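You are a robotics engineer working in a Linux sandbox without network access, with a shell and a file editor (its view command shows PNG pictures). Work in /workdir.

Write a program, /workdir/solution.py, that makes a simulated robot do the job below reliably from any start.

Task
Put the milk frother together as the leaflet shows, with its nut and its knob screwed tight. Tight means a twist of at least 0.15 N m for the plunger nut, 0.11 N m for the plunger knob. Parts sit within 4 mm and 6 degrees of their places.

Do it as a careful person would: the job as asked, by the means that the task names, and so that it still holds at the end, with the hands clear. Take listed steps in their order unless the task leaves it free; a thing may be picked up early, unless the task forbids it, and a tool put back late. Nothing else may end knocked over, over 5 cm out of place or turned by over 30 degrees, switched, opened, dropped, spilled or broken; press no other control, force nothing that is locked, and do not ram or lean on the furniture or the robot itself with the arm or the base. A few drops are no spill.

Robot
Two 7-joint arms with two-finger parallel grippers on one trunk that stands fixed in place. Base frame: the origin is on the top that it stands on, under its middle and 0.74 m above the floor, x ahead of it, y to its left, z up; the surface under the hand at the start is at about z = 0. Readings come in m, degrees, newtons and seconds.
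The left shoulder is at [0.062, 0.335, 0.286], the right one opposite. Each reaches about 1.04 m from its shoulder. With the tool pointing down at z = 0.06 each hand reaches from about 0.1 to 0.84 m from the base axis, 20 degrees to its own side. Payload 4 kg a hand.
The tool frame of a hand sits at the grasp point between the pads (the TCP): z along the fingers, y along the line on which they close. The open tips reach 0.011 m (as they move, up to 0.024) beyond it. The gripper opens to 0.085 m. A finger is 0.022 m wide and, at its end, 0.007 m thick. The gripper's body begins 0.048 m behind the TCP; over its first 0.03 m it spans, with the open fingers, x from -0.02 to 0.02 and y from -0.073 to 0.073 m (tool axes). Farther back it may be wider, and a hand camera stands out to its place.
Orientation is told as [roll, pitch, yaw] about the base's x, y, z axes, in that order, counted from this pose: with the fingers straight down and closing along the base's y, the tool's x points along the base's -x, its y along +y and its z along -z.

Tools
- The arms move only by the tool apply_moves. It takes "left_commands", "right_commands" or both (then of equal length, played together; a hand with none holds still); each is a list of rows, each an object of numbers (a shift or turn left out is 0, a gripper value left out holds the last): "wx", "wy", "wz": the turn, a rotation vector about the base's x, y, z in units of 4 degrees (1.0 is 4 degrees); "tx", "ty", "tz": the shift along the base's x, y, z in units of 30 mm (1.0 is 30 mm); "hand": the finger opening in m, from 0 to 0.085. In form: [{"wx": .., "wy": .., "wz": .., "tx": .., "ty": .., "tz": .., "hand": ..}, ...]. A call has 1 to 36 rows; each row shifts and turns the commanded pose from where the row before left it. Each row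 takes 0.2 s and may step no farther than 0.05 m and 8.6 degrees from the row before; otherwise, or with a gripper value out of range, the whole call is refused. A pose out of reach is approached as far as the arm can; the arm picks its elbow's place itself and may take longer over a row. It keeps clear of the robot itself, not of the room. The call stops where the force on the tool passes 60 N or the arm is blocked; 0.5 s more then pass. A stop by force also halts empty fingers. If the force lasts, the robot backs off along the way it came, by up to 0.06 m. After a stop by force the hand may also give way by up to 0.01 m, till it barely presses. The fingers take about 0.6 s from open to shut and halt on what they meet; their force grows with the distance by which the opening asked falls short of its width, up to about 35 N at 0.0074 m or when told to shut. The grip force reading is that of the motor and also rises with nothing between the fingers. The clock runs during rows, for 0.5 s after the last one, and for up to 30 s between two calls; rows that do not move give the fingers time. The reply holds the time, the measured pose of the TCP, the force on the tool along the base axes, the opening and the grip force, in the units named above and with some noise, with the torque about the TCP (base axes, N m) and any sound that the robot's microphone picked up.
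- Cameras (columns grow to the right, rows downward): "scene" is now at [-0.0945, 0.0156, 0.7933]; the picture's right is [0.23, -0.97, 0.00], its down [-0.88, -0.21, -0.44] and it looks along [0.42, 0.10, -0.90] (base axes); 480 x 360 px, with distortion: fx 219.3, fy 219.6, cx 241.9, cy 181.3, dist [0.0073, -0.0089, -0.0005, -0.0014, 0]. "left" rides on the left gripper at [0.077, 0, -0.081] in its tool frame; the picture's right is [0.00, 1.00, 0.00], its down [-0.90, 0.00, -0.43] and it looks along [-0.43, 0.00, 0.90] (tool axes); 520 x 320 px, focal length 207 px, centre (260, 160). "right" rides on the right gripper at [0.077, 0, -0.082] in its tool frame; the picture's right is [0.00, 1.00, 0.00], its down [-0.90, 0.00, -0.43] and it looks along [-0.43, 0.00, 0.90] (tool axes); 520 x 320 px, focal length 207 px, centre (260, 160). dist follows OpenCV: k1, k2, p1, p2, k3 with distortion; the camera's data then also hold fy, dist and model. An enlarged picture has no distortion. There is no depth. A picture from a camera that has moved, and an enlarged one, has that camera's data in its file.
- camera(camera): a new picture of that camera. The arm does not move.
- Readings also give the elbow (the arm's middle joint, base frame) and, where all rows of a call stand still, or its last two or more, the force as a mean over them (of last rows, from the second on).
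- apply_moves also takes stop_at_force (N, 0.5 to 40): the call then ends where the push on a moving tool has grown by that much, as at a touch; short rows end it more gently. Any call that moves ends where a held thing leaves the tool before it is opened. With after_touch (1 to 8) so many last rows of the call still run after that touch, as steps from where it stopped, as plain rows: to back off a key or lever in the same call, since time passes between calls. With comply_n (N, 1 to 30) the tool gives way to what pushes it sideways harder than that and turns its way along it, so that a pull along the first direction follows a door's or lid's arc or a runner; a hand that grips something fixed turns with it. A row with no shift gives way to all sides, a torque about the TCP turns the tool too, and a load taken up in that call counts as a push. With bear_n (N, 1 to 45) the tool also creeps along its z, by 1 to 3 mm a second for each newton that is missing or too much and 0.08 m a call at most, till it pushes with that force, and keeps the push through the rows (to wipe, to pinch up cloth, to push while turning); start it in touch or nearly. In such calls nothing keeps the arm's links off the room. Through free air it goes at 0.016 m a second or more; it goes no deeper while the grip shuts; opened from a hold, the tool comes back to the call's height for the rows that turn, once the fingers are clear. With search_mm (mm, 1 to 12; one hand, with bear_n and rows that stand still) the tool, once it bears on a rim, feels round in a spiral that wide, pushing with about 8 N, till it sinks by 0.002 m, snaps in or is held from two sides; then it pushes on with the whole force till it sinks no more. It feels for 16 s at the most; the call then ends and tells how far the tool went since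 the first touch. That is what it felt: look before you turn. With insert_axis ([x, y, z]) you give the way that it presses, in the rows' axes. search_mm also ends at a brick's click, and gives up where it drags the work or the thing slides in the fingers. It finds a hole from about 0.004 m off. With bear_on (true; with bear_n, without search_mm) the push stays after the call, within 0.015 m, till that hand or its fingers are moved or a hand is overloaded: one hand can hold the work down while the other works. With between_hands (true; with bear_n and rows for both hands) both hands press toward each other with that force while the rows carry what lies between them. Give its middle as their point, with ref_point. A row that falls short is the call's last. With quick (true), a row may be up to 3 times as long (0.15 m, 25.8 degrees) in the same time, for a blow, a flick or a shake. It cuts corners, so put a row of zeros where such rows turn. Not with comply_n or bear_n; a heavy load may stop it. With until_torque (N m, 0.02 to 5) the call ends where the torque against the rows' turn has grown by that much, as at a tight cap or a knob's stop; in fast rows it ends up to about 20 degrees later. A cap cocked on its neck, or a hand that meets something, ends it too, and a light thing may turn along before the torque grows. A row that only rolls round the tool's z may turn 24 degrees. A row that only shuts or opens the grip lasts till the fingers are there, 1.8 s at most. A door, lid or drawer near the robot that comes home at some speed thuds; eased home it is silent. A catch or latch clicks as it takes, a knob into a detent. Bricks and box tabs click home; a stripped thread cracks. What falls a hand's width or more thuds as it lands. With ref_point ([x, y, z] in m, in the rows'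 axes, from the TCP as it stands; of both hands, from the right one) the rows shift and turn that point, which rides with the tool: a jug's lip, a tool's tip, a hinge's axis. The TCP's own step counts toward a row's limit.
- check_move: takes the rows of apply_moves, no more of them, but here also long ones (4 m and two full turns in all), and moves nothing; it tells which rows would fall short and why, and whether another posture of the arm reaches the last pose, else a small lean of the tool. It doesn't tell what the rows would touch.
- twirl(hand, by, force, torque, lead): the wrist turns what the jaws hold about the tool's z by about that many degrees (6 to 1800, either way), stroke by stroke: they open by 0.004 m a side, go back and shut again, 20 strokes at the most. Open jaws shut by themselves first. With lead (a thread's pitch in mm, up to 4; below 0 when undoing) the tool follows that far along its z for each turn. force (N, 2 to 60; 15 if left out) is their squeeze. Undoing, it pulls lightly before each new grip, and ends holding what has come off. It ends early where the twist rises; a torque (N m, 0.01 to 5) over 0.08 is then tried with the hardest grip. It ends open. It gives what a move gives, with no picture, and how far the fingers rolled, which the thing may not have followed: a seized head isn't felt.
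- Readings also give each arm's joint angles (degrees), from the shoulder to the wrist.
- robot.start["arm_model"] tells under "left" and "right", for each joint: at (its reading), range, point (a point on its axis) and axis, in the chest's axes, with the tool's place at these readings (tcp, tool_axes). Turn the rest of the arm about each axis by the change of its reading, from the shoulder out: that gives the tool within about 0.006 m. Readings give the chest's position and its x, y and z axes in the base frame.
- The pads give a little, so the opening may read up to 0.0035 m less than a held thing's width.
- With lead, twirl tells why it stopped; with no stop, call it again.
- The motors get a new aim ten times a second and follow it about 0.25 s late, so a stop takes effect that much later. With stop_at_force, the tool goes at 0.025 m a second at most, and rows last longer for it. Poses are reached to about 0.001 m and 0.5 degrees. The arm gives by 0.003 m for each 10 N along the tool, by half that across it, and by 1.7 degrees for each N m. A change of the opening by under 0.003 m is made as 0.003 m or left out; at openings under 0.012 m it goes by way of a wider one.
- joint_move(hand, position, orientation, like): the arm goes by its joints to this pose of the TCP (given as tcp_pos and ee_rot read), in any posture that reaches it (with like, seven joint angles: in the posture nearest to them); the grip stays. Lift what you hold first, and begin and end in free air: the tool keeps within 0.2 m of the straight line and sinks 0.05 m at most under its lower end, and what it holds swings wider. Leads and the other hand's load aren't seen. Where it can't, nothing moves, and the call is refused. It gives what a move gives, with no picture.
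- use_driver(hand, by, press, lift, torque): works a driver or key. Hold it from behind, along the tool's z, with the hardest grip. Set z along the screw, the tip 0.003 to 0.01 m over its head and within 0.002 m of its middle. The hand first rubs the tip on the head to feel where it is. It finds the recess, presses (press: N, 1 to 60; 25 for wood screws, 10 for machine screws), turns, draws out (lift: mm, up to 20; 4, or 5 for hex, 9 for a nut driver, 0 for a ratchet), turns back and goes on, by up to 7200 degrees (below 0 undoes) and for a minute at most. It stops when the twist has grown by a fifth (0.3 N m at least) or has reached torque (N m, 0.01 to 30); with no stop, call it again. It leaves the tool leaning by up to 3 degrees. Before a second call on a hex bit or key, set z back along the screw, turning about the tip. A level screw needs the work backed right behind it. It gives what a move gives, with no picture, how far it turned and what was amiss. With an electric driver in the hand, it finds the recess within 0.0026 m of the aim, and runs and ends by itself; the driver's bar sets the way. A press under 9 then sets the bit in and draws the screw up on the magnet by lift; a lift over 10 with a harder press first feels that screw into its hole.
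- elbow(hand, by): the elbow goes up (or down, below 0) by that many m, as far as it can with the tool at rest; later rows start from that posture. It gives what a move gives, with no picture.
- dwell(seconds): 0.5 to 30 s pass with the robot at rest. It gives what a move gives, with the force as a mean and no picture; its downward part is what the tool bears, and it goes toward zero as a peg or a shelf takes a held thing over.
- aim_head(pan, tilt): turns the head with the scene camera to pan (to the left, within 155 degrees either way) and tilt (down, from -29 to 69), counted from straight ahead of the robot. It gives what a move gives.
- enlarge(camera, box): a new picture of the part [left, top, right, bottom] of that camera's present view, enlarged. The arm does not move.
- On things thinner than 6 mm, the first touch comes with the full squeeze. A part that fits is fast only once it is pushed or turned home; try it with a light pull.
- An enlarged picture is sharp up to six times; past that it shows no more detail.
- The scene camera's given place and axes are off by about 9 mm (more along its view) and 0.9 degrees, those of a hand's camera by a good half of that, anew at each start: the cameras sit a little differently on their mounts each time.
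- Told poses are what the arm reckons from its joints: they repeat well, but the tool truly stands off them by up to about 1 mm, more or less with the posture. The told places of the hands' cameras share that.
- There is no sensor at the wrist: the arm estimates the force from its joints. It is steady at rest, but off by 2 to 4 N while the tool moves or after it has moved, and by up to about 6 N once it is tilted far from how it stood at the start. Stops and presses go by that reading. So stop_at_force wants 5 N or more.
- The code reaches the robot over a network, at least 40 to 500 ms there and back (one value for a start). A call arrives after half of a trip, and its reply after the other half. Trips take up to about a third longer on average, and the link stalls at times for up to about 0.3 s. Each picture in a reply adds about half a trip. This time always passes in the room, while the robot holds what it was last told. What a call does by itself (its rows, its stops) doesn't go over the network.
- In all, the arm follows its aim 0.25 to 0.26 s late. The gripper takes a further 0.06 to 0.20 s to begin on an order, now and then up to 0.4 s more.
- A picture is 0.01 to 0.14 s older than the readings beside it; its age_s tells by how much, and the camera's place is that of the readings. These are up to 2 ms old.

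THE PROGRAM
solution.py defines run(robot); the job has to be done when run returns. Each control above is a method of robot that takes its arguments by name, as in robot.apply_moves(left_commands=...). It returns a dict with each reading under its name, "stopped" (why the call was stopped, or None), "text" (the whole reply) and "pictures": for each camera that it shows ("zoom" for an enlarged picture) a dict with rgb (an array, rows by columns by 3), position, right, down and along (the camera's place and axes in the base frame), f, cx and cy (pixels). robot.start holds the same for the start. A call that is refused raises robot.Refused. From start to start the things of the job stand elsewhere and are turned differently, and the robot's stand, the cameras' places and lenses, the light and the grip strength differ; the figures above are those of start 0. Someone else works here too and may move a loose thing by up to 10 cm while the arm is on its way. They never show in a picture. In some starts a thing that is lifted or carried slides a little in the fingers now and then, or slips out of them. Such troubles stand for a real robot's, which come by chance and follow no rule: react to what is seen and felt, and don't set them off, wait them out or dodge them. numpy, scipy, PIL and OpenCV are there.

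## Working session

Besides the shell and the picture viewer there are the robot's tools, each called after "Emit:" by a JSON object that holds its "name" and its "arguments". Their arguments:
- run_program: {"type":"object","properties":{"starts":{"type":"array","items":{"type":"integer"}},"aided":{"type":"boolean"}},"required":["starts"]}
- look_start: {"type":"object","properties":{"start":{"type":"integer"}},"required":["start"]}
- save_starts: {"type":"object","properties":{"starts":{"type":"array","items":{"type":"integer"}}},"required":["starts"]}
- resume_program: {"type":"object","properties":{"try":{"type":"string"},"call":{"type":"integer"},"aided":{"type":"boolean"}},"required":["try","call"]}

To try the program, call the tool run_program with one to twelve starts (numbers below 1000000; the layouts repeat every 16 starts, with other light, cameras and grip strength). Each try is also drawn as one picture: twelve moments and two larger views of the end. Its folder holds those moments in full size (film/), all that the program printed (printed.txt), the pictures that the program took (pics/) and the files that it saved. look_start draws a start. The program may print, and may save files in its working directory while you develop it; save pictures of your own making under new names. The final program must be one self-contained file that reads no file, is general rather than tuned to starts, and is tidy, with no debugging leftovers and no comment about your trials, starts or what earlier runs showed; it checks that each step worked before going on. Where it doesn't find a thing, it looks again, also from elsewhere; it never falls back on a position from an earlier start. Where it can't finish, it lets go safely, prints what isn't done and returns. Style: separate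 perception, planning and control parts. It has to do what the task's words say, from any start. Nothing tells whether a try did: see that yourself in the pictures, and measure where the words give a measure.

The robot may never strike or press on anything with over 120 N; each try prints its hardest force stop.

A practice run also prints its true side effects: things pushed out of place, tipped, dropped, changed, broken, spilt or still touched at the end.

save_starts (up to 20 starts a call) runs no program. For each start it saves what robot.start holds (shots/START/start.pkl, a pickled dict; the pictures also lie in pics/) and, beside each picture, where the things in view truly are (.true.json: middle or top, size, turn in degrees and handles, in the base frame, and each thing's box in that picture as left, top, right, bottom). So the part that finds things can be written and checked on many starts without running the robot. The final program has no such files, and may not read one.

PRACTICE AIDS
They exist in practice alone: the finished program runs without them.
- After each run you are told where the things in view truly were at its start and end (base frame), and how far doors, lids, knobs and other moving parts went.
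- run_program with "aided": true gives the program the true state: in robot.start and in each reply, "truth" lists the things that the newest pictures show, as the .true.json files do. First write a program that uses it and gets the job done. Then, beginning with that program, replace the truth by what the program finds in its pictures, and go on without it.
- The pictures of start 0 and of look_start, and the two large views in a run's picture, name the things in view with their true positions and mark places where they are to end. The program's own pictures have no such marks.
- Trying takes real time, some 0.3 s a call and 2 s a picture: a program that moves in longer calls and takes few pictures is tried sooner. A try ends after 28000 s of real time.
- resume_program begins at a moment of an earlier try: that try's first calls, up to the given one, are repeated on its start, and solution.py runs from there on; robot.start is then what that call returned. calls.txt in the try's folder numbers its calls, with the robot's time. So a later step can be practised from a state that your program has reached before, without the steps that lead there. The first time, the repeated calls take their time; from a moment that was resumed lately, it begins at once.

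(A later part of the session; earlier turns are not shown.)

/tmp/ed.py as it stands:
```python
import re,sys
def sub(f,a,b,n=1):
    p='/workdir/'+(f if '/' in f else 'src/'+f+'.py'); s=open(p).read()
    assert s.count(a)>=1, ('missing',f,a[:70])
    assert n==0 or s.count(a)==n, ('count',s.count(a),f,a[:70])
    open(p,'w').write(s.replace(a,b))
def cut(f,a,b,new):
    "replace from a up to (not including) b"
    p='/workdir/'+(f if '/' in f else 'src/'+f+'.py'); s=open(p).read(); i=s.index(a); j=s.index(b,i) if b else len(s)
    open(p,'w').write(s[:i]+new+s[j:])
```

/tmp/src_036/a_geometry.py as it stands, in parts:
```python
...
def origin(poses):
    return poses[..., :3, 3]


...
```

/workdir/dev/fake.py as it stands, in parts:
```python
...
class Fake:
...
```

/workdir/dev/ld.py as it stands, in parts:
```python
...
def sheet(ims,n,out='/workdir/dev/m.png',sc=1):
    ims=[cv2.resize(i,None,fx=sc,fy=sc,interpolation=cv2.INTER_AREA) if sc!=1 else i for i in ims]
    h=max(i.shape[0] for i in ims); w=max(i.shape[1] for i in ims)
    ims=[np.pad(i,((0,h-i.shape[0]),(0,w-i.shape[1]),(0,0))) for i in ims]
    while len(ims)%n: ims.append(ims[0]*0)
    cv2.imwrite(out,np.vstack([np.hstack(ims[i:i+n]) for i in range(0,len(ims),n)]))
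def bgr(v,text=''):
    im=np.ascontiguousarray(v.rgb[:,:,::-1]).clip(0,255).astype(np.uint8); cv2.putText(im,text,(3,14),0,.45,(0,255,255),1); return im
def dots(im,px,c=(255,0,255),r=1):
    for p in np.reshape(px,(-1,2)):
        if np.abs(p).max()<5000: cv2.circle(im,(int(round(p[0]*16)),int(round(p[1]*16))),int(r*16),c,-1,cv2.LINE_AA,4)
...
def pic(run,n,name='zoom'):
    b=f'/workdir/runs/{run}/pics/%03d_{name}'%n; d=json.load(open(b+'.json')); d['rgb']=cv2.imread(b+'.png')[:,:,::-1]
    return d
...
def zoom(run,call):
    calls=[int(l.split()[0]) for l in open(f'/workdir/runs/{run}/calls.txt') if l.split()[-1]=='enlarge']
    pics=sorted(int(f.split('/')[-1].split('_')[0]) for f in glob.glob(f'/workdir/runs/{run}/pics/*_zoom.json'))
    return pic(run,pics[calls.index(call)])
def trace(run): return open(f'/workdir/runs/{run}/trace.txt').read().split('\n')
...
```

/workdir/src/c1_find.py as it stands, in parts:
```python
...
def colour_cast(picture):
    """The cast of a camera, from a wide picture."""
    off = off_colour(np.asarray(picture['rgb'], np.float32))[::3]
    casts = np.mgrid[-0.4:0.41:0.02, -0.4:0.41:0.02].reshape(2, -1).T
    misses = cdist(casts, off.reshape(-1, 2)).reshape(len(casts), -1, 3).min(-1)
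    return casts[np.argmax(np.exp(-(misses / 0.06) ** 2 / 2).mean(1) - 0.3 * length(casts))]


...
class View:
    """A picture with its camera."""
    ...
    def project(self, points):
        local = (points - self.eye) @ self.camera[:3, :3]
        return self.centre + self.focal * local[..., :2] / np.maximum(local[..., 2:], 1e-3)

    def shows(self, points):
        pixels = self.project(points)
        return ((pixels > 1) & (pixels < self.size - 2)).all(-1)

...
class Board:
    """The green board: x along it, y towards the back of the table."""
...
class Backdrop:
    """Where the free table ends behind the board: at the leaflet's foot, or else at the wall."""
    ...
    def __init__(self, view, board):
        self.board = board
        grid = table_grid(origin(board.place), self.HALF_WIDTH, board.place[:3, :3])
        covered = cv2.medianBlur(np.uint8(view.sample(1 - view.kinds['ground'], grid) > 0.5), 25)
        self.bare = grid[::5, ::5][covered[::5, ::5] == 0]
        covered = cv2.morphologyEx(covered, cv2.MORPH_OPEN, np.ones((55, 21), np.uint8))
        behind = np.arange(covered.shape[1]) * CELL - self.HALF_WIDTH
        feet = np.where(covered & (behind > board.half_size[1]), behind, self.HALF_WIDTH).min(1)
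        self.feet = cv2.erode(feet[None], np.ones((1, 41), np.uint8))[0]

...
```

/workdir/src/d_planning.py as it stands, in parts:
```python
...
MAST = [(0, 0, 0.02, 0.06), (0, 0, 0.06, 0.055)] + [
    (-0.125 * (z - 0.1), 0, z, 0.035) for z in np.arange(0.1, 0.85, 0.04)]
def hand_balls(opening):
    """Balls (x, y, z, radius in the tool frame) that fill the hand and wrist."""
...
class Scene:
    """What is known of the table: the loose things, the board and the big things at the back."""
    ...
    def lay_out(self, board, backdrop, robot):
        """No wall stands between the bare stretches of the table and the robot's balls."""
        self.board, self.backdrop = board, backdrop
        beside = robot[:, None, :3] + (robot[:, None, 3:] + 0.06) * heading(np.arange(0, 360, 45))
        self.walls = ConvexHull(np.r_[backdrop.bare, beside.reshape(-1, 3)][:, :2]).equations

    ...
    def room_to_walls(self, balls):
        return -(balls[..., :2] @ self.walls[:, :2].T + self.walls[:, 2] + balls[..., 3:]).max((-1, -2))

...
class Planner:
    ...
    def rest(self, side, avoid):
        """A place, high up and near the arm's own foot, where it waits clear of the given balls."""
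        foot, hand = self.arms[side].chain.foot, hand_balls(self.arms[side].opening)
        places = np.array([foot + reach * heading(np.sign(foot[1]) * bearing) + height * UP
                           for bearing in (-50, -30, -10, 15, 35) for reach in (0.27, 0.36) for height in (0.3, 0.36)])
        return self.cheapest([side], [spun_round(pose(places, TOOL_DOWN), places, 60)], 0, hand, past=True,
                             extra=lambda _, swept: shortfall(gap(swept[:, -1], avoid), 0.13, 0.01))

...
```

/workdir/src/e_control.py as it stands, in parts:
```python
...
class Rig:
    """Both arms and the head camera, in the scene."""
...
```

View /workdir/dev/m.png

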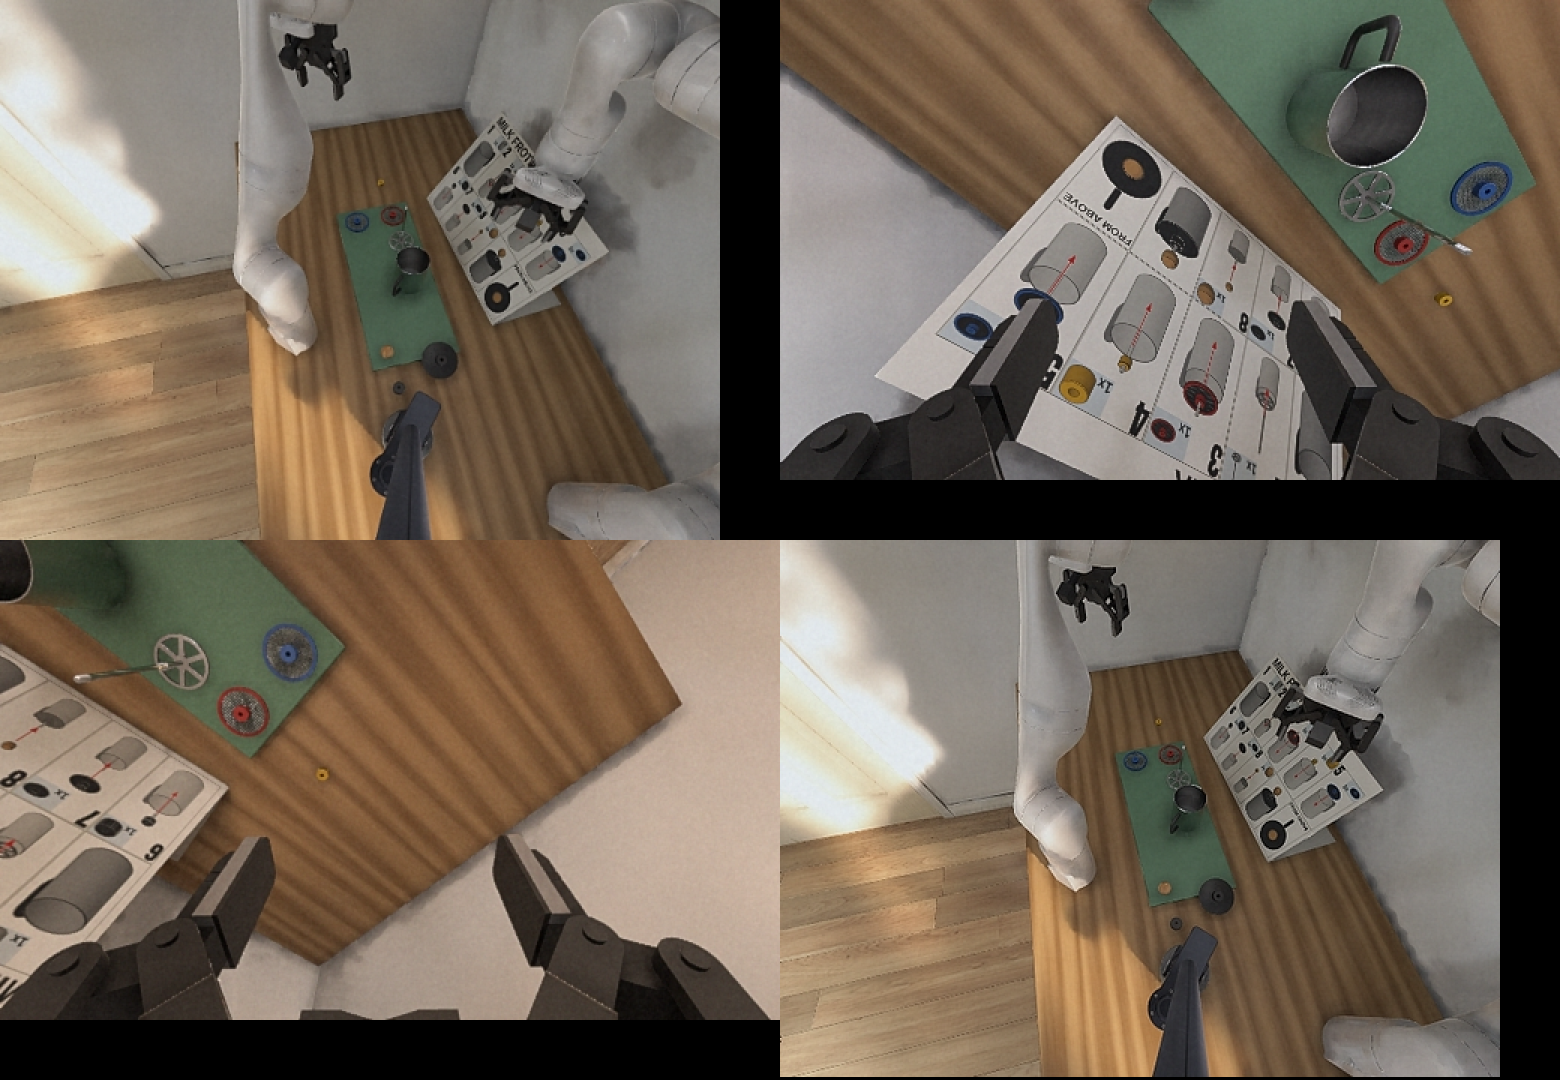

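```bash
cd /workdir && cat > /tmp/v4.py <<'E'
exec(open('/workdir/dev/ld.py').read())
sys.path.insert(0,'/workdir/dev'); import fake
ims=[]
for run in('040_start314','036_start138','033_start90'):
    T=trace(run); F=fake.Fake(10); rig=Rig(F); q={}
    for l in T[:30]:
        m=re.search(r'\. go (left|right) .* q \[(.*?)\]',l)
        if m and m.group(1) not in q: q[m.group(1)]=np.array(m.group(2).split(),float)
    v=View(pic(run,3),cast=colour_cast(pic(run,0,'scene'))); b=Board(v); bd=Backdrop(v,b)
    balls=np.concatenate([MAST]+[np.r_[a.chain.column,a.chain.balls(q[s],hand_balls(.085))] for s,a in rig.arms.items()])
    feet=[(*a.chain.foot,.13) for a in rig.arms.values()]
    sc=Scene(); sc.lay_out(b,bd,np.r_[feet,balls]); n=np.array([.7071,-.7071,0])
    ch=rig.arms['right'].chain; rest=ch.balls(np.array([10,6,0,90,0,84,110.]),hand_balls(.044))
    print(run,q['right'],'bare',np.percentile(bd.bare@n,(99,99.9,100)).round(3),'robot',(balls[:,:3]@n+balls[:,3]).max().round(3),'rest',(rest[:,:3]@n+rest[:,3]).max().round(3),'room',sc.room_to_walls(rest).round(3))
    im=cv2.resize(bgr(v),None,fx=1,fy=1); dots(im,v.project(bd.bare),r=.5)
    for d,c in((.5,(0,255,0)),(.55,(0,255,255)),(.6,(0,0,255))): dots(im,v.project(d*n+np.linspace(-.5,.8,60)[:,None]*np.array([.7071,.7071,0])),c,.8)
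    ims.append(im)
sheet(ims,3,sc=1.3)
E
python3 /tmp/v4.py; grep -E "at \[" runs/040_start314/trace.txt | awk '$1>=374 && $1<=377' | cut -c1-200; cat dev/fake.py | head -60
```

```text
040_start314 [ 46.  21.  -1.  71.   0.  88. 133.] bare [0.477 0.655 0.657] robot 0.336 rest 0.537 room 0.083
036_start138 [ 51.  25.   1.  65.  -1.  90. 130.] bare [0.591 0.671 0.671] robot 0.333 rest 0.537 room 0.1
033_start90 [ 54.  25.   6.  65.  -3.  90. 132.] bare [0.457 0.469 0.47 ] robot 0.332 rest 0.537 room -0.068
 375  781.5     . swing left [325.9 283.  300. ] tilt 180.0 -> None | at [325.9 283.1 300.5] tilt 179.6 open 0.0180 grip 0.0 F [-0.2 -0.3  0.2] Tz 0.01 q [  9.  -4.  -1. 112.  -0.  72.  50.]
 377  788.5         . swing left [160.  -4. 240.] tilt 166.2 -> None | at [159.9  -4.  240.1] tilt 165.9 open 0.0180 grip 0.0 F [-0.2  2.7 -0.1] Tz -0.06 q [ 80.  16.  -3. 103.  12.  70. -12.]
"""kinematic stand-in robot for dry runs: python dev/fake.py START"""
import sys,json,pickle,time,numpy as np,importlib.util
sp=importlib.util.spec_from_file_location('sol','/workdir/solution.py'); S=importlib.util.module_from_spec(sp); sp.loader.exec_module(S)
class Fake:
    class Refused(Exception): pass
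    def __init__(s,k):
        s.start=pickle.load(open(f'/workdir/shots/{k}/start.pkl','rb')); T={}
        for c in('scene','left','right'): T.update({t['name']:t for t in json.load(open(f'/workdir/shots/{k}/pics/000_{c}.true.json'))['things']})
        s.start['truth']=list(T.values()); s.ch={h:S.Chain(s.start,h) for h in('left','right')}; s.q={h:np.array(s.start[h+'_joint angles']) for h in s.ch}; s.t=0; s.o={h:.085 for h in s.ch}
    def rep(s):
        d={'stopped':None,'time':round(s.t,1),'truth':s.start['truth'],'pictures':{'zoom':s.start['pictures']['left']}}
        for h in s.q:
            T=s.ch[h].forward(s.q[h])[0]
            d.update({h+'_tcp_pos':T[:3,3],h+'_ee_rot':S.Rotation.from_matrix(T[:3,:3]@S.TOOL_DOWN).as_euler('xyz',degrees=True),h+'_joint angles':s.q[h].round(1),h+'_opening':s.o[h],h+'_grip_force':0,h+'_wrist_force':[0,0,0],h+'_torque':[0,0,0]})
        return d
    def apply_moves(s,**k):
        for h in s.q:
            if h+'_commands' in k:
                T=s.ch[h].forward(s.q[h])[0]; n=len(k[h+'_commands'])
                for w in k[h+'_commands']:
                    T=S.pose(T[:3,3]+.03*np.array([w.get(a,0) for a in('tx','ty','tz')]),S.rotation(4.*np.array([w.get(a,0) for a in('wx','wy','wz')]))@T[:3,:3]); s.o[h]=w.get('hand',s.o[h])
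                    s.q[h],ok=s.ch[h].inverse(T,s.q[h],6)
                    if not ok or s.ch[h].slack(s.q[h])<0: print('!!! LIMIT',h,s.q[h].round())
        s.t+=.2*n+.8; return s.rep()
    def joint_move(s,hand,position,orientation,like): s.t+=np.abs(like-s.q[hand]).max()/17+1; s.q[hand]=np.array(like); return s.rep()
    def __getattr__(s,n): return lambda **k:s.rep()
if __name__=='__main__':
    for k in sys.argv[1:]:
        t=time.time(); print('=== start',k); S.run(Fake(k)); print('cpu',time.time()-t)
```

View /workdir/dev/m.png

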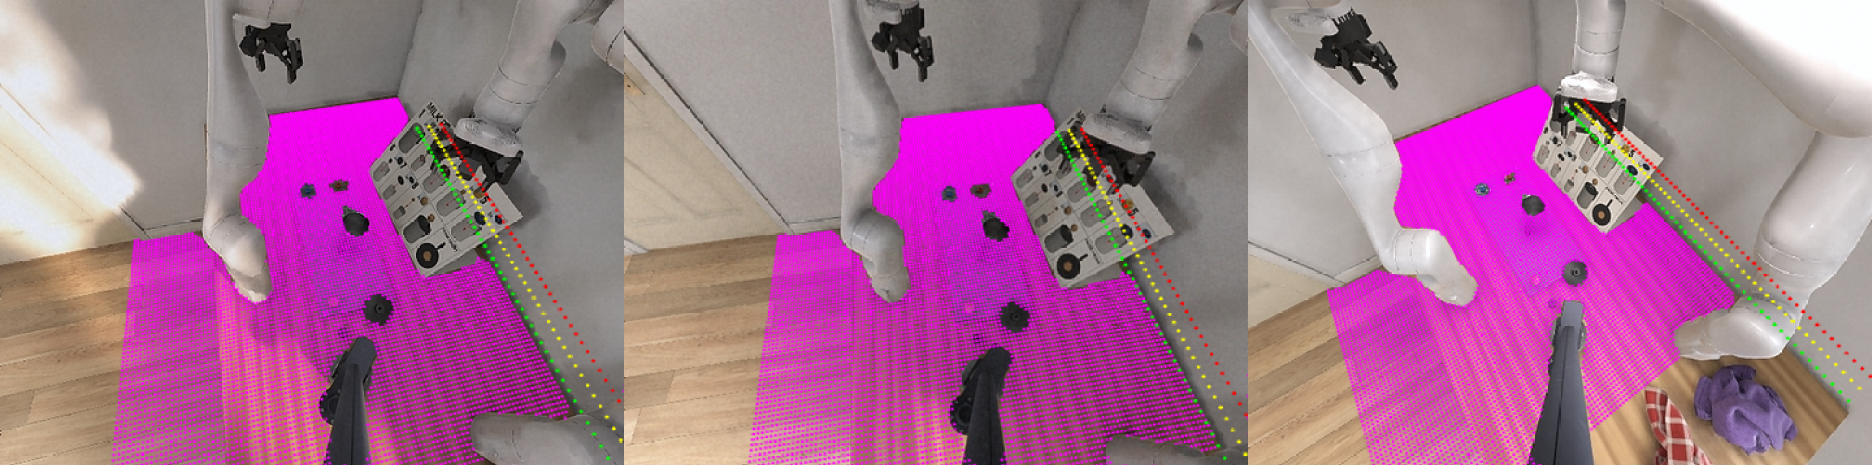

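```bash
cd /workdir && cat > /tmp/e5.py <<'E'
exec(open('/tmp/ed.py').read())
sub('c1_find',"self.bare = grid[::5, ::5][covered[::5, ::5] == 0]","self.bare = grid[::5, ::5][((covered == 0) & view.shows(grid))[::5, ::5]]")
E
python3 /tmp/e5.py; cat > /tmp/v5.py <<'E'
exec(open('/workdir/dev/ld.py').read())
import os
S={}
for f in sorted(glob.glob('/workdir/shots/*/pics/000_scene.png')): S[int(f.split('/')[3])]=(os.path.dirname(f),'000_scene')
for f in sorted(glob.glob('/workdir/runs/0[34]*/pics/000_scene.png')):
    d=os.path.dirname(f); z=sorted(glob.glob(d+'/*_zoom.png'))
    if z: S[int(f.split('start')[1].split('/')[0])]=(d,os.path.basename(z[0])[:-4])
def load(d,n):
    p=json.load(open(f'{d}/{n}.json')); p['rgb']=cv2.imread(f'{d}/{n}.png')[:,:,::-1]; return p
R={}
for k,(d,n) in sorted(S.items()):
    v=View(load(d,n),cast=colour_cast(load(d,'000_scene'))); b=Board(v); bd=Backdrop(v,b)
    loc=(bd.bare-origin(b.place))@b.place[:3,:2]
    R.setdefault(k%16,[]).append((k,loc[:,1].max(),loc[:,0].min(),loc[:,0].max(),loc[:,1].min()))
for L,r in sorted(R.items()):
    r=np.array(r); print(L,'back',np.round(r[:,1]*100).astype(int),'left',np.round(r[:,2]*100).astype(int),'right',np.round(r[:,3]*100).astype(int))
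E
python3 /tmp/v5.py
```

```text
0 back [40 43 42 42 42 42 41 41 40] left [-59 -60 -60 -59 -60 -60 -60 -59 -59] right [59 59 59 58 59 59 59 59 59]
1 back [41 41 42 41 42 42 59 42] left [-59 -60 -60 -59 -60 -60 -60 -60] right [59 59 59 59 59 59 59 59]
2 back [41 42 40 41 42 42 43] left [-60 -60 -59 -60 -59 -60 -60] right [59 59 59 59 59 59 59]
3 back [46 46 46 46 45 47 45 46] left [-60 -60 -60 -60 -60 -60 -60 -60] right [59 59 59 59 59 59 59 59]
4 back [41 40 41 41 42 43 42 43] left [-60 -59 -60 -59 -60 -60 -60 -60] right [58 59 59 59 59 59 59 59]
5 back [43 41 42 42 40 41] left [-60 -59 -60 -60 -59 -60] right [59 58 59 59 59 59]
6 back [41 53 43 56 41 41] left [-60 -59 -60 -60 -60 -59] right [59 59 59 59 59 59]
7 back [42 42 40 41 41 42 43] left [-60 -60 -59 -60 -60 -60 -60] right [59 59 59 59 59 59 59]
8 back [41 42 41 41 41 43 42 41] left [-60 -60 -60 -60 -60 -60 -60 -57] right [59 59 59 59 59 59 59 59]
9 back [41 42 42 42 43 47 42 42 41] left [-60 -60 -60 -60 -60 -60 -60 -60 -60] right [52 59 59 59 59 59 59 59 52]
10 back [41 42 41 42 42 41 40 41 42 41] left [-60 -60 -60 -60 -60 -59 -58 -60 -60 -60] right [59 59 59 59 58 59 59 59 59 59]
11 back [43 41 43 42 41 42 57 57] left [-60 -60 -60 -60 -60 -60 -60 -60] right [59 59 59 59 59 59 59 59]
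12 back [42 42 42 42 41 42 42 42 41] left [-59 -60 -60 -60 -60 -60 -60 -60 -60] right [59 59 59 59 59 59 59 59 59]
13 back [43 41 42 42 42 43 44 59 42] left [-60 -60 -60 -60 -60 -60 -60 -60 -60] right [59 59 59 59 59 59 59 59 59]
14 back [53 52 52 52 52 51 52 53] left [-60 -60 -60 -60 -60 -60 -60 -60] right [59 59 59 59 59 59 59 59]
15 back [41 43 41 42 41 40] left [-60 -60 -60 -60 -60 -60] right [59 59 59 59 59 59]
```

```bash
cd /workdir && n=$(grep -n "attempt screw the knob" runs/040_start310/trace.txt | cut -d: -f1); sed -n "$n,$((n+150))p" runs/040_start310/trace.txt | grep -E "leads|lying|look round|TROUBLE" | sed -E 's/ +/ /g; s/.jug.: \[[^]]*\]\)\], //' | cut -c1-190 | head -70; cat > /tmp/v6.py <<'E'
exec(open('/workdir/dev/ld.py').read())
ims=[bgr(View(zoom('040_start308',c),cast=colour_cast(pic('040_start308',0,'scene')) if c<438 else np.zeros(2)),str(c)) for c in (434,436,439)]
sheet(ims,3,sc=1.3)
E
python3 /tmp/v6.py
```

```text
 424 851.2 leads {'knob': [(0.36, [200, -89]), (0.29, [279, 410])]}
 425 851.2 leads {'knob': [(0.36, [200, -89]), (0.28, [233, 410])]}
 426 851.2 leads {'knob': [(0.36, [200, -89]), (0.28, [233, 410])]}
 426 851.2 start look round Plan(right 3 [ 60. -2. 0. 104. 0. 78. 0.])
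 428 858.3 leads {'knob': [(0.45, [196, -91]), (0.28, [233, 410])]}
 429 858.3 lying knob [195.6 -93.2 0. ] tilt 0.0 score 0.35 truth centre [0.194, -0.094, 0.013] yaw -97.0
 429 858.3 lying knob [195.6 -93.2 0. ] tilt 0.0 score 0.35 truth centre [0.194, -0.094, 0.013] yaw -97.0
 429 858.3 lying knob [195.6 -93.2 0. ] tilt 0.0 score 0.35 truth centre [0.194, -0.094, 0.013] yaw -97.0
 429 858.3 start look round Plan(right 2 [68. 26. 0. 69. 0. 85. -8.])
 431 867.3 leads {'knob': [(0.28, [233, 410]), (0.28, [279, 408])]}
 431 867.3 start look round Plan(left 7 [-10. -19. 0. 117. 0. 82. -80.])
 433 874.2 leads {'knob': [(0.31, [288, 429]), (0.25, [260, -75])]}
 434 874.2 lying knob [286.1 411.8 26.4] tilt 97.5 score 0.18 truth centre [0.194, -0.094, 0.013] yaw -97.0
 434 874.2 lying knob [286.5 429.2 10. ] tilt 0.0 score 0.10 truth centre [0.194, -0.094, 0.013] yaw -97.0
 434 874.2 lying knob [286.3 427.2 10. ] tilt 0.0 score 0.13 truth centre [0.194, -0.094, 0.013] yaw -97.0
 434 874.2 start look round Plan(right 2 [ 54. -3. 0. 105. 0. 78. -24.])
 436 883.3 leads {'knob': [(0.28, [263, -74]), (0.24, [98, 283])]}
 436 883.3 start look round Plan(right 0 [ 55. -4. 0. 106. 0. 78. -25.])
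 438 885.6 leads {'knob': [(0.26, [263, -74]), (0.24, [98, 283])]}
 439 885.6 lying knob [265.9 -69. 10. ] tilt 0.0 score 0.11 truth centre [0.194, -0.094, 0.013] yaw -97.0
 439 885.6 lying knob [286. -94.1 10. ] tilt 0.0 score 0.09 truth centre [0.194, -0.094, 0.013] yaw -97.0
 439 885.6 lying knob [260.3 -73.5 10. ] tilt 0.0 score 0.09 truth centre [0.194, -0.094, 0.013] yaw -97.0
 439 885.6 start look round Plan(left 0 [-12. -13. 0. 113. 0. 80. -78.])
 441 893.1 leads {'knob': [(0.24, [193, 432]), (0.23, [34, 61])]}
 441 893.1 start look round Plan(left 1 [-21. -20. 0. 118. 0. 82. -99.])
 443 896.1 leads {'knob': [(0.24, [188, 431]), (0.23, [34, 61])]}
 444 896.1 lying knob [192.2 431.1 10. ] tilt 0.0 score 0.09 truth centre [0.194, -0.094, 0.013] yaw -97.0
 444 896.1 lying knob [182.8 453.3 10. ] tilt 0.0 score 0.09 truth centre [0.194, -0.094, 0.013] yaw -97.0
 444 896.1 lying knob [192.3 430.2 0. ] tilt 0.0 score 0.10 truth centre [0.194, -0.094, 0.013] yaw -97.0
 445 905.2 start look round Plan(right 2 [89. 20. 0. 78. 0. 82. 1.])
 447 907.8 leads {'knob': [(0.23, [453, -54]), (0.22, [-20, -83])]}
 447 907.8 start look round Plan(right 3 [ 39. 18. 0. 81. 0. 81. -39.])
 449 912.1 leads {'knob': [(0.22, [-20, -83]), (0.22, [316, 433])]}
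 450 912.1 lying knob [-24.1 -64.3 0. ] tilt 0.0 score 0.17 truth centre [0.194, -0.094, 0.013] yaw -97.0
 450 912.1 lying knob [ 4.1 -132.8 24.8] tilt 90.0 score 0.30 truth centre [0.194, -0.094, 0.013] yaw -97.0
 450 912.1 lying knob [ 2.9 -79.7 16.3] tilt 44.8 score 0.14 truth centre [0.194, -0.094, 0.013] yaw -97.0
 450 912.1 start look round Plan(right 5 [ 98. -11. 0. 112. 0. 79. -128.])
 452 924.1 leads {'knob': [(0.22, [29, 93]), (0.22, [316, 433])]}
 452 924.1 start look round Plan(right 6 [ 81. 9. 0. 92. 0. 79. -111.])
 454 927.4 leads {'knob': [(0.23, [-70, 50]), (0.22, [24, 78])]}
 455 927.4 lying knob [-70.8 34.7 13.7] tilt 84.4 score 0.29 truth centre [0.194, -0.094, 0.013] yaw -97.0
 455 927.4 lying knob [-50.5 40.1 12.1] tilt 77.4 score 0.24 truth centre [0.194, -0.094, 0.013] yaw -97.0
 455 927.4 lying knob [-63.3 34.5 22.8] tilt 79.8 score 0.25 truth centre [0.194, -0.094, 0.013] yaw -97.0
 455 927.4 start look round Plan(left 3 [ -73. -19. 0. 117. 0. 82. -137.])
 457 939.3 leads {'knob': [(0.27, [235, 437]), (0.26, [23, 379])]}
 457 939.3 start look round Plan(left 3 [ -26. -8. 0. 110. 0. 78. -154.])
 459 943.3 leads {'knob': [(0.26, [23, 379]), (0.22, [246, 432])]}
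 460 943.3 lying knob [ 22.6 379.5 0. ] tilt 0.0 score 0.00 truth centre [0.194, -0.094, 0.013] yaw -97.0
 460 943.3 start look round Plan(right 3 [ 24. 1. 0. 102. 0. 78. -84.])
 462 950.0 leads {'knob': [(0.23, [359, -82]), (0.22, [246, 432])]}
 462 950.0 start look round Plan(right 1 [ 47. 9. 0. 92. 0. 79. -77.])
```

View /workdir/dev/m.png

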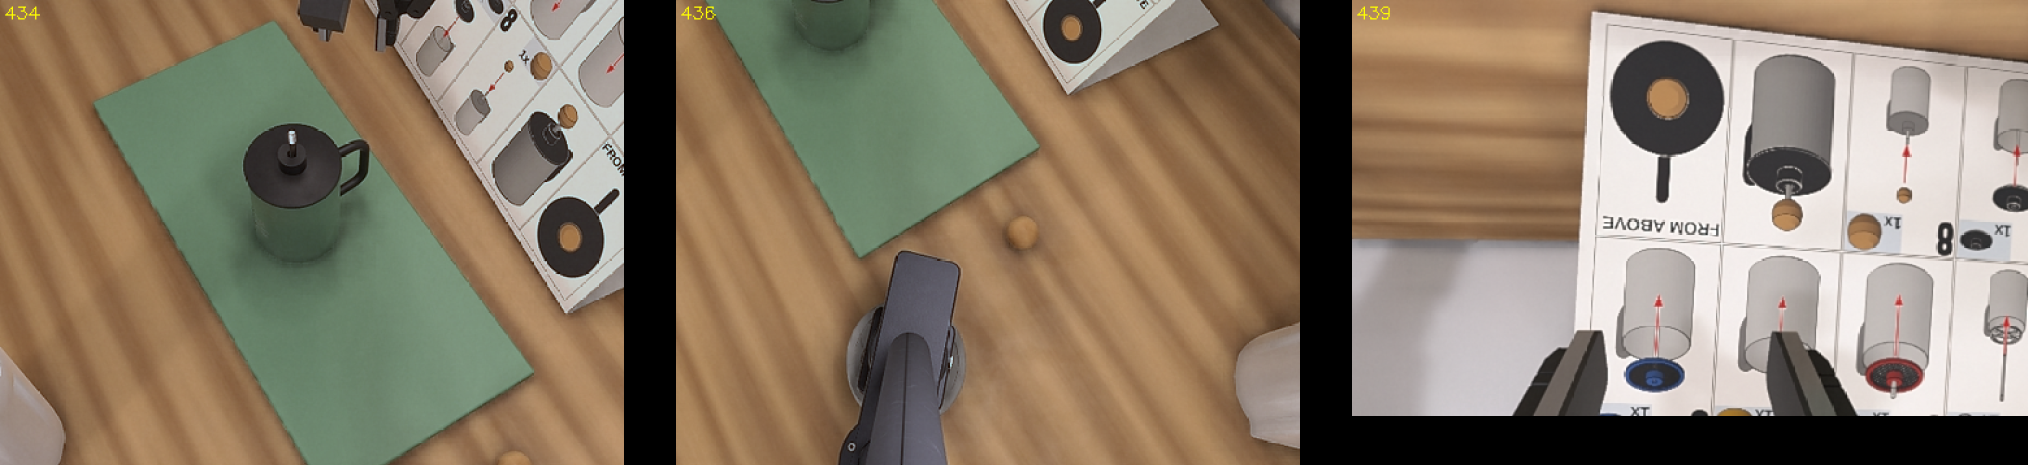

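```bash
cd /workdir; wc -l src/*; cat src/f_lookout*
```

```text
   149 src/a_geometry.py
   103 src/b_parts.py
   219 src/c1_find.py
   112 src/c2_fit.py
    58 src/c3_jug.py
    95 src/c4_places.py
   491 src/d_planning.py
   254 src/e_control.py
   310 src/f_lookout.py
   395 src/g_job.py
  2186 total
# ======================================================================================
# Looking: the cameras keep the scene up to date
# ======================================================================================

# The share of an outline that a picture has to bear out: of a bare circle, a part in the open, a part on the rod.
CLEAR, SURE, FAINT = 0.5, 0.4, 0.22


class Lookout:
    def __init__(self, rig):
        self.rig, self.scene = rig, rig.scene
        self.leads = {name: [] for name in PARTS if name != LOADED}     # of loose parts: (score, middle)
        self.misses = []        # (name, place) where a close look found nothing
        self.lost = set()       # the parts that have left the hand unseen
        self.sides = []         # the arms whose cameras are calibrated

    def middle(self, name):
        return carry(self.scene.things[name], [PARTS[name].middle * UP])[0]

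    def know(self, name, place):
        self.scene.things[name] = place
        self.leads[name] = [(1.0, self.middle(name))]

    def forget(self, name):
        """A part no longer lies where it did."""
        self.leads.pop(name, None)
        self.scene.things.pop(name, None)
        if name == LOADED:
            self.scene.things.pop(PLUNGER, None)

    def doubt(self, name):
        """A part is not where it was thought to be."""
        middle = self.middle(name)
        self.misses.append((name, middle))
        self.leads[name] = [lead for lead in self.leads[name] if length(lead[1] - middle) > 0.02]
        del self.scene.things[name]
        self.follow_leads(name)

    def follow_leads(self, name):
        """Take a part to be where it was seen best."""
        if not self.leads[name]:
            self.scene.things.pop(name, None)
            return
        middle = max(self.leads[name], key=lambda lead: lead[0])[1]
        if name not in self.scene.things or length((middle - self.middle(name)) * FLAT) > 0.012:
            self.scene.things[name] = upright(middle * FLAT + self.scene.ground(middle) * UP)

    def in_sight(self, view, name, middle):
        """Whether neither the robot nor another thing stands between the camera and a part at that place."""
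        line = np.c_[middle + np.linspace(0, 0.8, 50)[:, None] * (view.eye - middle), np.zeros(50)]
        return gap(line, self.rig.balls()) > 0 and (name == JUG or self.scene.room_to_things(line, (name,)) > 0)

    def glance(self, camera, point, span):
        """Look round a point for all the loose parts. The jug, once measured, is left to closer looks."""
        view = camera.look(point, span)
        if camera.name in self.sides:
            self.scene.board.refine(view)
        grid = table_grid(point, 0.7 * span)
        for name, leads in self.leads.items():
            if name == JUG and len(self.sides) == len(SIDES):
                continue
            for index, (score, middle) in enumerate(leads):
                searched = np.abs(middle - point)[:2].max() < 0.7 * span - 0.05 and view.shows(middle)
                if searched and self.in_sight(view, name, middle):
                    leads[index] = (score / 2, middle)
            for score, middle in sightings(view, PARTS[name], grid):
                score *= 1 if self.in_sight(view, name, middle) else 0.4
                score *= 0.3 ** sum(length(middle - miss) < 0.02 for missed, miss in self.misses if missed == name)
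                on_leaflet = name != JUG and self.scene.backdrop.depth(middle) > 0.02
                if self.scene.board.outside(middle) < 0.25 and not on_leaflet:
                    leads.append((score, middle))
            leads[:] = [lead for lead in leads if lead[0] > (0.04 if name == PLUNGER else 0.1)]
            self.follow_leads(name)
        if PLUNGER in self.leads and not self.well_seen(PLUNGER):
            self.see_toppled(view, grid)

    def scan(self):
        for point in carry(self.scene.board.place, [(along, 0, 0) for along in (0, -0.27, 0.27)]):
            self.glance(self.rig.head, point, 0.45)

    def survey(self):
        """Find the board and the parts with the head's camera, turning the head where need be."""
        for pan in (None, 20, -20, 60, -60):
            if pan is not None:
                self.rig.link.call('aim_head', pan=pan, tilt=60)
            view = self.rig.head.look()
            try:
                board = Board(view)
            except Trouble:
                continue
            feet = [(*arm.chain.foot, 0.13) for arm in self.rig.arms.values()]
            self.scene.lay_out(board, Backdrop(view, board), np.r_[feet, self.rig.balls()])
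            self.scan()
            return
        raise Trouble('the board is not in view')

    def visit(self, point, height=0.33):
        """Look at a place with whichever hand gets there best."""
        plan = self.rig.planner.look(self.sides or SIDES, point, height)
        if plan is None or not self.rig.make_room(plan):
            return None
        arm = self.rig.start(plan, 'look round')
        self.glance(arm.camera, point, 0.35)
        return arm

    def well_seen(self, name):
        return any(score > PARTS[name].plain for score, _ in self.leads[name])

    def check_lead(self, name):
        """Go and look at the place where a part is thought to be."""
        arm = self.visit(self.middle(name) * FLAT)
        if name in self.scene.things and not self.well_seen(name):
            if arm is None or name == JUG:
                self.doubt(name)
            else:
                self.inspect(arm, name)

    def whereabouts(self, name):
        """Where a loose part is; while that is in doubt, the head and then the hands search the table."""
        if not self.well_seen(name):
            self.scan()
        places = [(0, 0), (0.25, 0), (-0.25, 0), (0, -0.2), (0.3, -0.2), (-0.3, -0.2), (0.42, 0.1), (-0.42, 0.1)]
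        for point in carry(self.scene.board.place, np.c_[places, np.zeros(len(places))]):
            if name in self.scene.things and not self.well_seen(name):
                self.check_lead(name)
            if self.well_seen(name):
                return self.scene.things[name]
            self.visit(point)
        self.misses = [miss for miss in self.misses if miss[0] != name]
        if name in self.lost:
            self.lose(name)
        raise Trouble(f'the {name} is nowhere to be seen')

    def peer(self):
        """Look down into the jug with an empty hand; return its arm."""
        for _ in range(3):
            arm = self.rig.begin(self.rig.planner.peer(self.sides), 'look into the jug')
            if self.see_jug(arm):
                return arm
        raise Trouble('the jug does not stay in its place')

    def lose(self, name):
        """A part has left the hand. Unless it is in its place in the jug, it has to be searched for."""
        self.forget(name)
        self.lost.add(name)
        self.leads[name] = []
        with suppress(Trouble):
            if self.in_place(self.peer(), name):
                del self.leads[name]

    def inspect(self, arm, name):
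        """Look closely at a loose part; tell whether it is there."""
        part, middle = PARTS[name], self.middle(name)
        if name != PLUNGER or not self.toppled():
            view = arm.camera.look(middle, 2 * part.radius + 0.04)
            seen = [view.slide(seen, middle[2]) for _, seen in sightings(view, part, table_grid(middle, 0.04))]
            for guess in seen[:2] + [middle]:
                place, score = lying_place(view, name, guess, self.scene.things[name])
                if score > SURE:
                    self.know(name, place)
                    return True
        if name == PLUNGER and self.see_toppled(arm.camera.look(middle, 0.34), table_grid(middle, 0.2)):
            return True
        self.doubt(name)
        return False

    def toppled(self):
        return PLUNGER in self.scene.things and self.scene.things[PLUNGER][2, 2] < 0

    def see_toppled(self, view, grid):
        """Tell whether the plunger is seen lying on its side, about as it was seen before or else anywhere."""
        known = ways_near(self.scene.things[PLUNGER]) if self.toppled() else []
        for guesses, enough in ((known, SURE), (ways_to_topple(view, grid), (SURE + FAINT) / 2)):
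            if len(guesses):
                places, scores = fit([view], TOPPLED, guesses, np.diag([0.003, 0.003, 0.001]), 1.5, 0.004)
                if scores.max() > enough:
                    self.know(PLUNGER, places[np.argmax(scores)])
                    return True
        return False

    def jug_in(self, view, near, reach):
        """The foot of the jug, if that is seen within reach of a place, and whether the lid is on it."""
        rims = [view.slide(seen, self.scene.ground(seen) + RIM_HEIGHT)
                for _, seen in sightings(view, JUG_TOP, table_grid(near, reach))[:3]]
        for rim in [near + RIM_HEIGHT * UP] + rims:
            rim, radius, share = rim_circle(view, rim)
            if share > CLEAR:
                lidded = radius > (PARTS[JUG].radius + PARTS[LID].radius) / 2
                return view.slide(rim, rim[2] + LID_RISE * lidded) * FLAT + (rim[2] - RIM_HEIGHT) * UP, lidded
        return None, False

    def calibrate(self, side):
        """Find the errors of a hand's camera, from pictures of the jug's rim."""
        for _ in range(4):
            before = origin(self.whereabouts(JUG))
            plan = self.rig.planner.calibration(side)
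            arm = self.rig.begin(plan, 'look at the jug')
            arm.grip(0.085)
            self.glance(arm.camera, before + 0.05 * UP, 0.3)
            shift = origin(self.whereabouts(JUG)) - before
            if length(shift) > 0.035 or length(origin(arm.pose) - origin(plan.stations[0])) > 0.01:
                continue
            rim, views, middles = before + shift + RIM_HEIGHT * UP, [], []
            for station in plan.stations:
                arm.go(shifted(station, shift))
                views.append(arm.camera.look(rim, 0.16))
                seen = sightings(views[-1], JUG_TOP, table_grid(rim, 0.05))
                middles.append(rim_circle(views[-1], views[-1].slide(seen[0][1], rim[2]) if seen else rim)[0])
            errors, rim, share = camera_errors(views, middles)
            if share > CLEAR:
                arm.camera.errors = errors
                for view in views:
                    view.camera = corrected(view.told, errors, view.tcp)
                foot = rim - RIM_HEIGHT * UP
                self.know(JUG, pose(foot, rotation(handle_bearing(views, foot) * UP)))
                self.scene.board.refine(arm.camera.look())
                self.sides.append(side)
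                return
        raise Trouble(f'the {side} camera did not get a good view of the jug')

    def see_jug(self, arm):
        """Look at the jug from close above; tell whether it stands near where it was thought to."""
        jug = self.scene.things[JUG]
        for span in (0.17, 0.4):
            view = arm.camera.look(origin(jug) + RIM_HEIGHT * UP, span)
            foot, _ = self.jug_in(view, origin(jug), span / 2)
            if foot is not None:
                moved = length(foot - origin(jug)) > 0.01
                frame = rotation(handle_bearing([view], foot) * UP) if moved else jug[:3, :3]
                self.know(JUG, pose(foot, frame))
                if PLUNGER not in self.leads and PLUNGER in self.scene.things:
                    self.scene.things[PLUNGER] = shifted(self.scene.things[PLUNGER], foot - origin(jug))
                return not moved
        raise Trouble('the jug is not in view')

    def see_rod(self, arm, foot):
        """The foot of the plunger, told by its tip, when it stands near that place."""
        view = arm.camera.look(foot + ROD_LENGTH * UP, 0.03)
        foot, score = standing_place([view], ROD_END, foot, 0.005, 0)
        if score < SURE:
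            raise Trouble('the tip of the rod is not in view')
        return foot

    def see_rod_in_jug(self, arm):
        foot = self.see_rod(arm, origin(self.scene.things[JUG]) + JUG_FLOOR * UP)
        self.scene.things[PLUNGER] = upright(foot)
        return foot

    def in_place(self, arm, name):
        """Whether a part is where it belongs in the jug, for a hand that looks straight down into that."""
        if name == KNOB:
            return self.see_knob(arm) is not None
        try:
            foot = self.see_rod_in_jug(arm)
        except Trouble:
            return False
        if name in (PLUNGER, LOADED):
            return True
        seat = foot + SEATS[name] * UP
        view = arm.camera.look(seat, 0.11)
        if name == LID:
            return self.jug_in(view, origin(self.scene.things[JUG]), 0.02)[1]
        heights = [0] if name == NUT else np.arange(0, 0.07, 0.01)
        return any(colour_round_rod(view, seat + height * UP) == PARTS[name].colour for height in heights)

    def see_from_side(self, arm, name, near, across, along):
        """Where a part on the rod is, for a hand that looks from the side."""
        part = PARTS[name]
        view = arm.camera.look(near + part.middle * UP, 2 * part.radius + 0.01)
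        seen, score = standing_place([view], part, near, across, along, behind_fingers(arm.pose, arm.opening, view.eye))
        if score < FAINT:
            raise Trouble(f'the {name} is not in view on the rod')
        return seen

    def nut_gap(self, arm, sieve):
        nut = self.see_from_side(arm, NUT, sieve + (SEATS[NUT] - SEATS[FINE] + NUT_THREAD / 2) * UP, 0.002, 0.004)
        return nut[2] - sieve[2] - (SEATS[NUT] - SEATS[FINE])

    def see_mesh(self, arm, foot):
        """How the fine sieve is turned on the plunger that stands there."""
        middle = foot + (SEATS[FINE] + PARTS[FINE].disc / 2) * UP
        return mesh_bearing(arm.camera.look(middle, 0.075), middle)

    def see_knob(self, arm):
        """Where the knob is on the rod, or None."""
        near = origin(self.scene.things[PLUNGER]) + (SEATS[KNOB] + 0.003) * UP
        view = arm.camera.look(near + PARTS[KNOB].middle * UP, 0.05)
        knob, score = standing_place([view], PARTS[KNOB], near, 0.001, 0.004)
        return knob if score > SURE else None

    def see_knob_round(self, arm, near):
        """The same from two sides, while the wrist goes back round the knob."""
        views = []
        for wrist in (0, -WRIST_END):
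            arm.wind_to(wrist)
            views.append(arm.camera.look(near + PARTS[KNOB].middle * UP, 0.05))
        knob, score = standing_place(views, PARTS[KNOB], near, 0.002, 0.002)
        return knob if score > SURE else None

    def see_grasp(self, arm, part, grasp):
        """The pose in the tool frame of a held part that had this one."""
        tool = arm.pose
        if arm.holds(part):
            view = arm.camera.look(carry(tool @ grasp, [part.middle * UP])[0], 2 * part.radius + 0.02)
            place, score = held_place(view, part, tool @ grasp, tool, arm.opening)
            if score > SURE:
                return np.linalg.inv(tool) @ place
        raise Trouble(f'the {part.name} is not in the hand as it should be')
```

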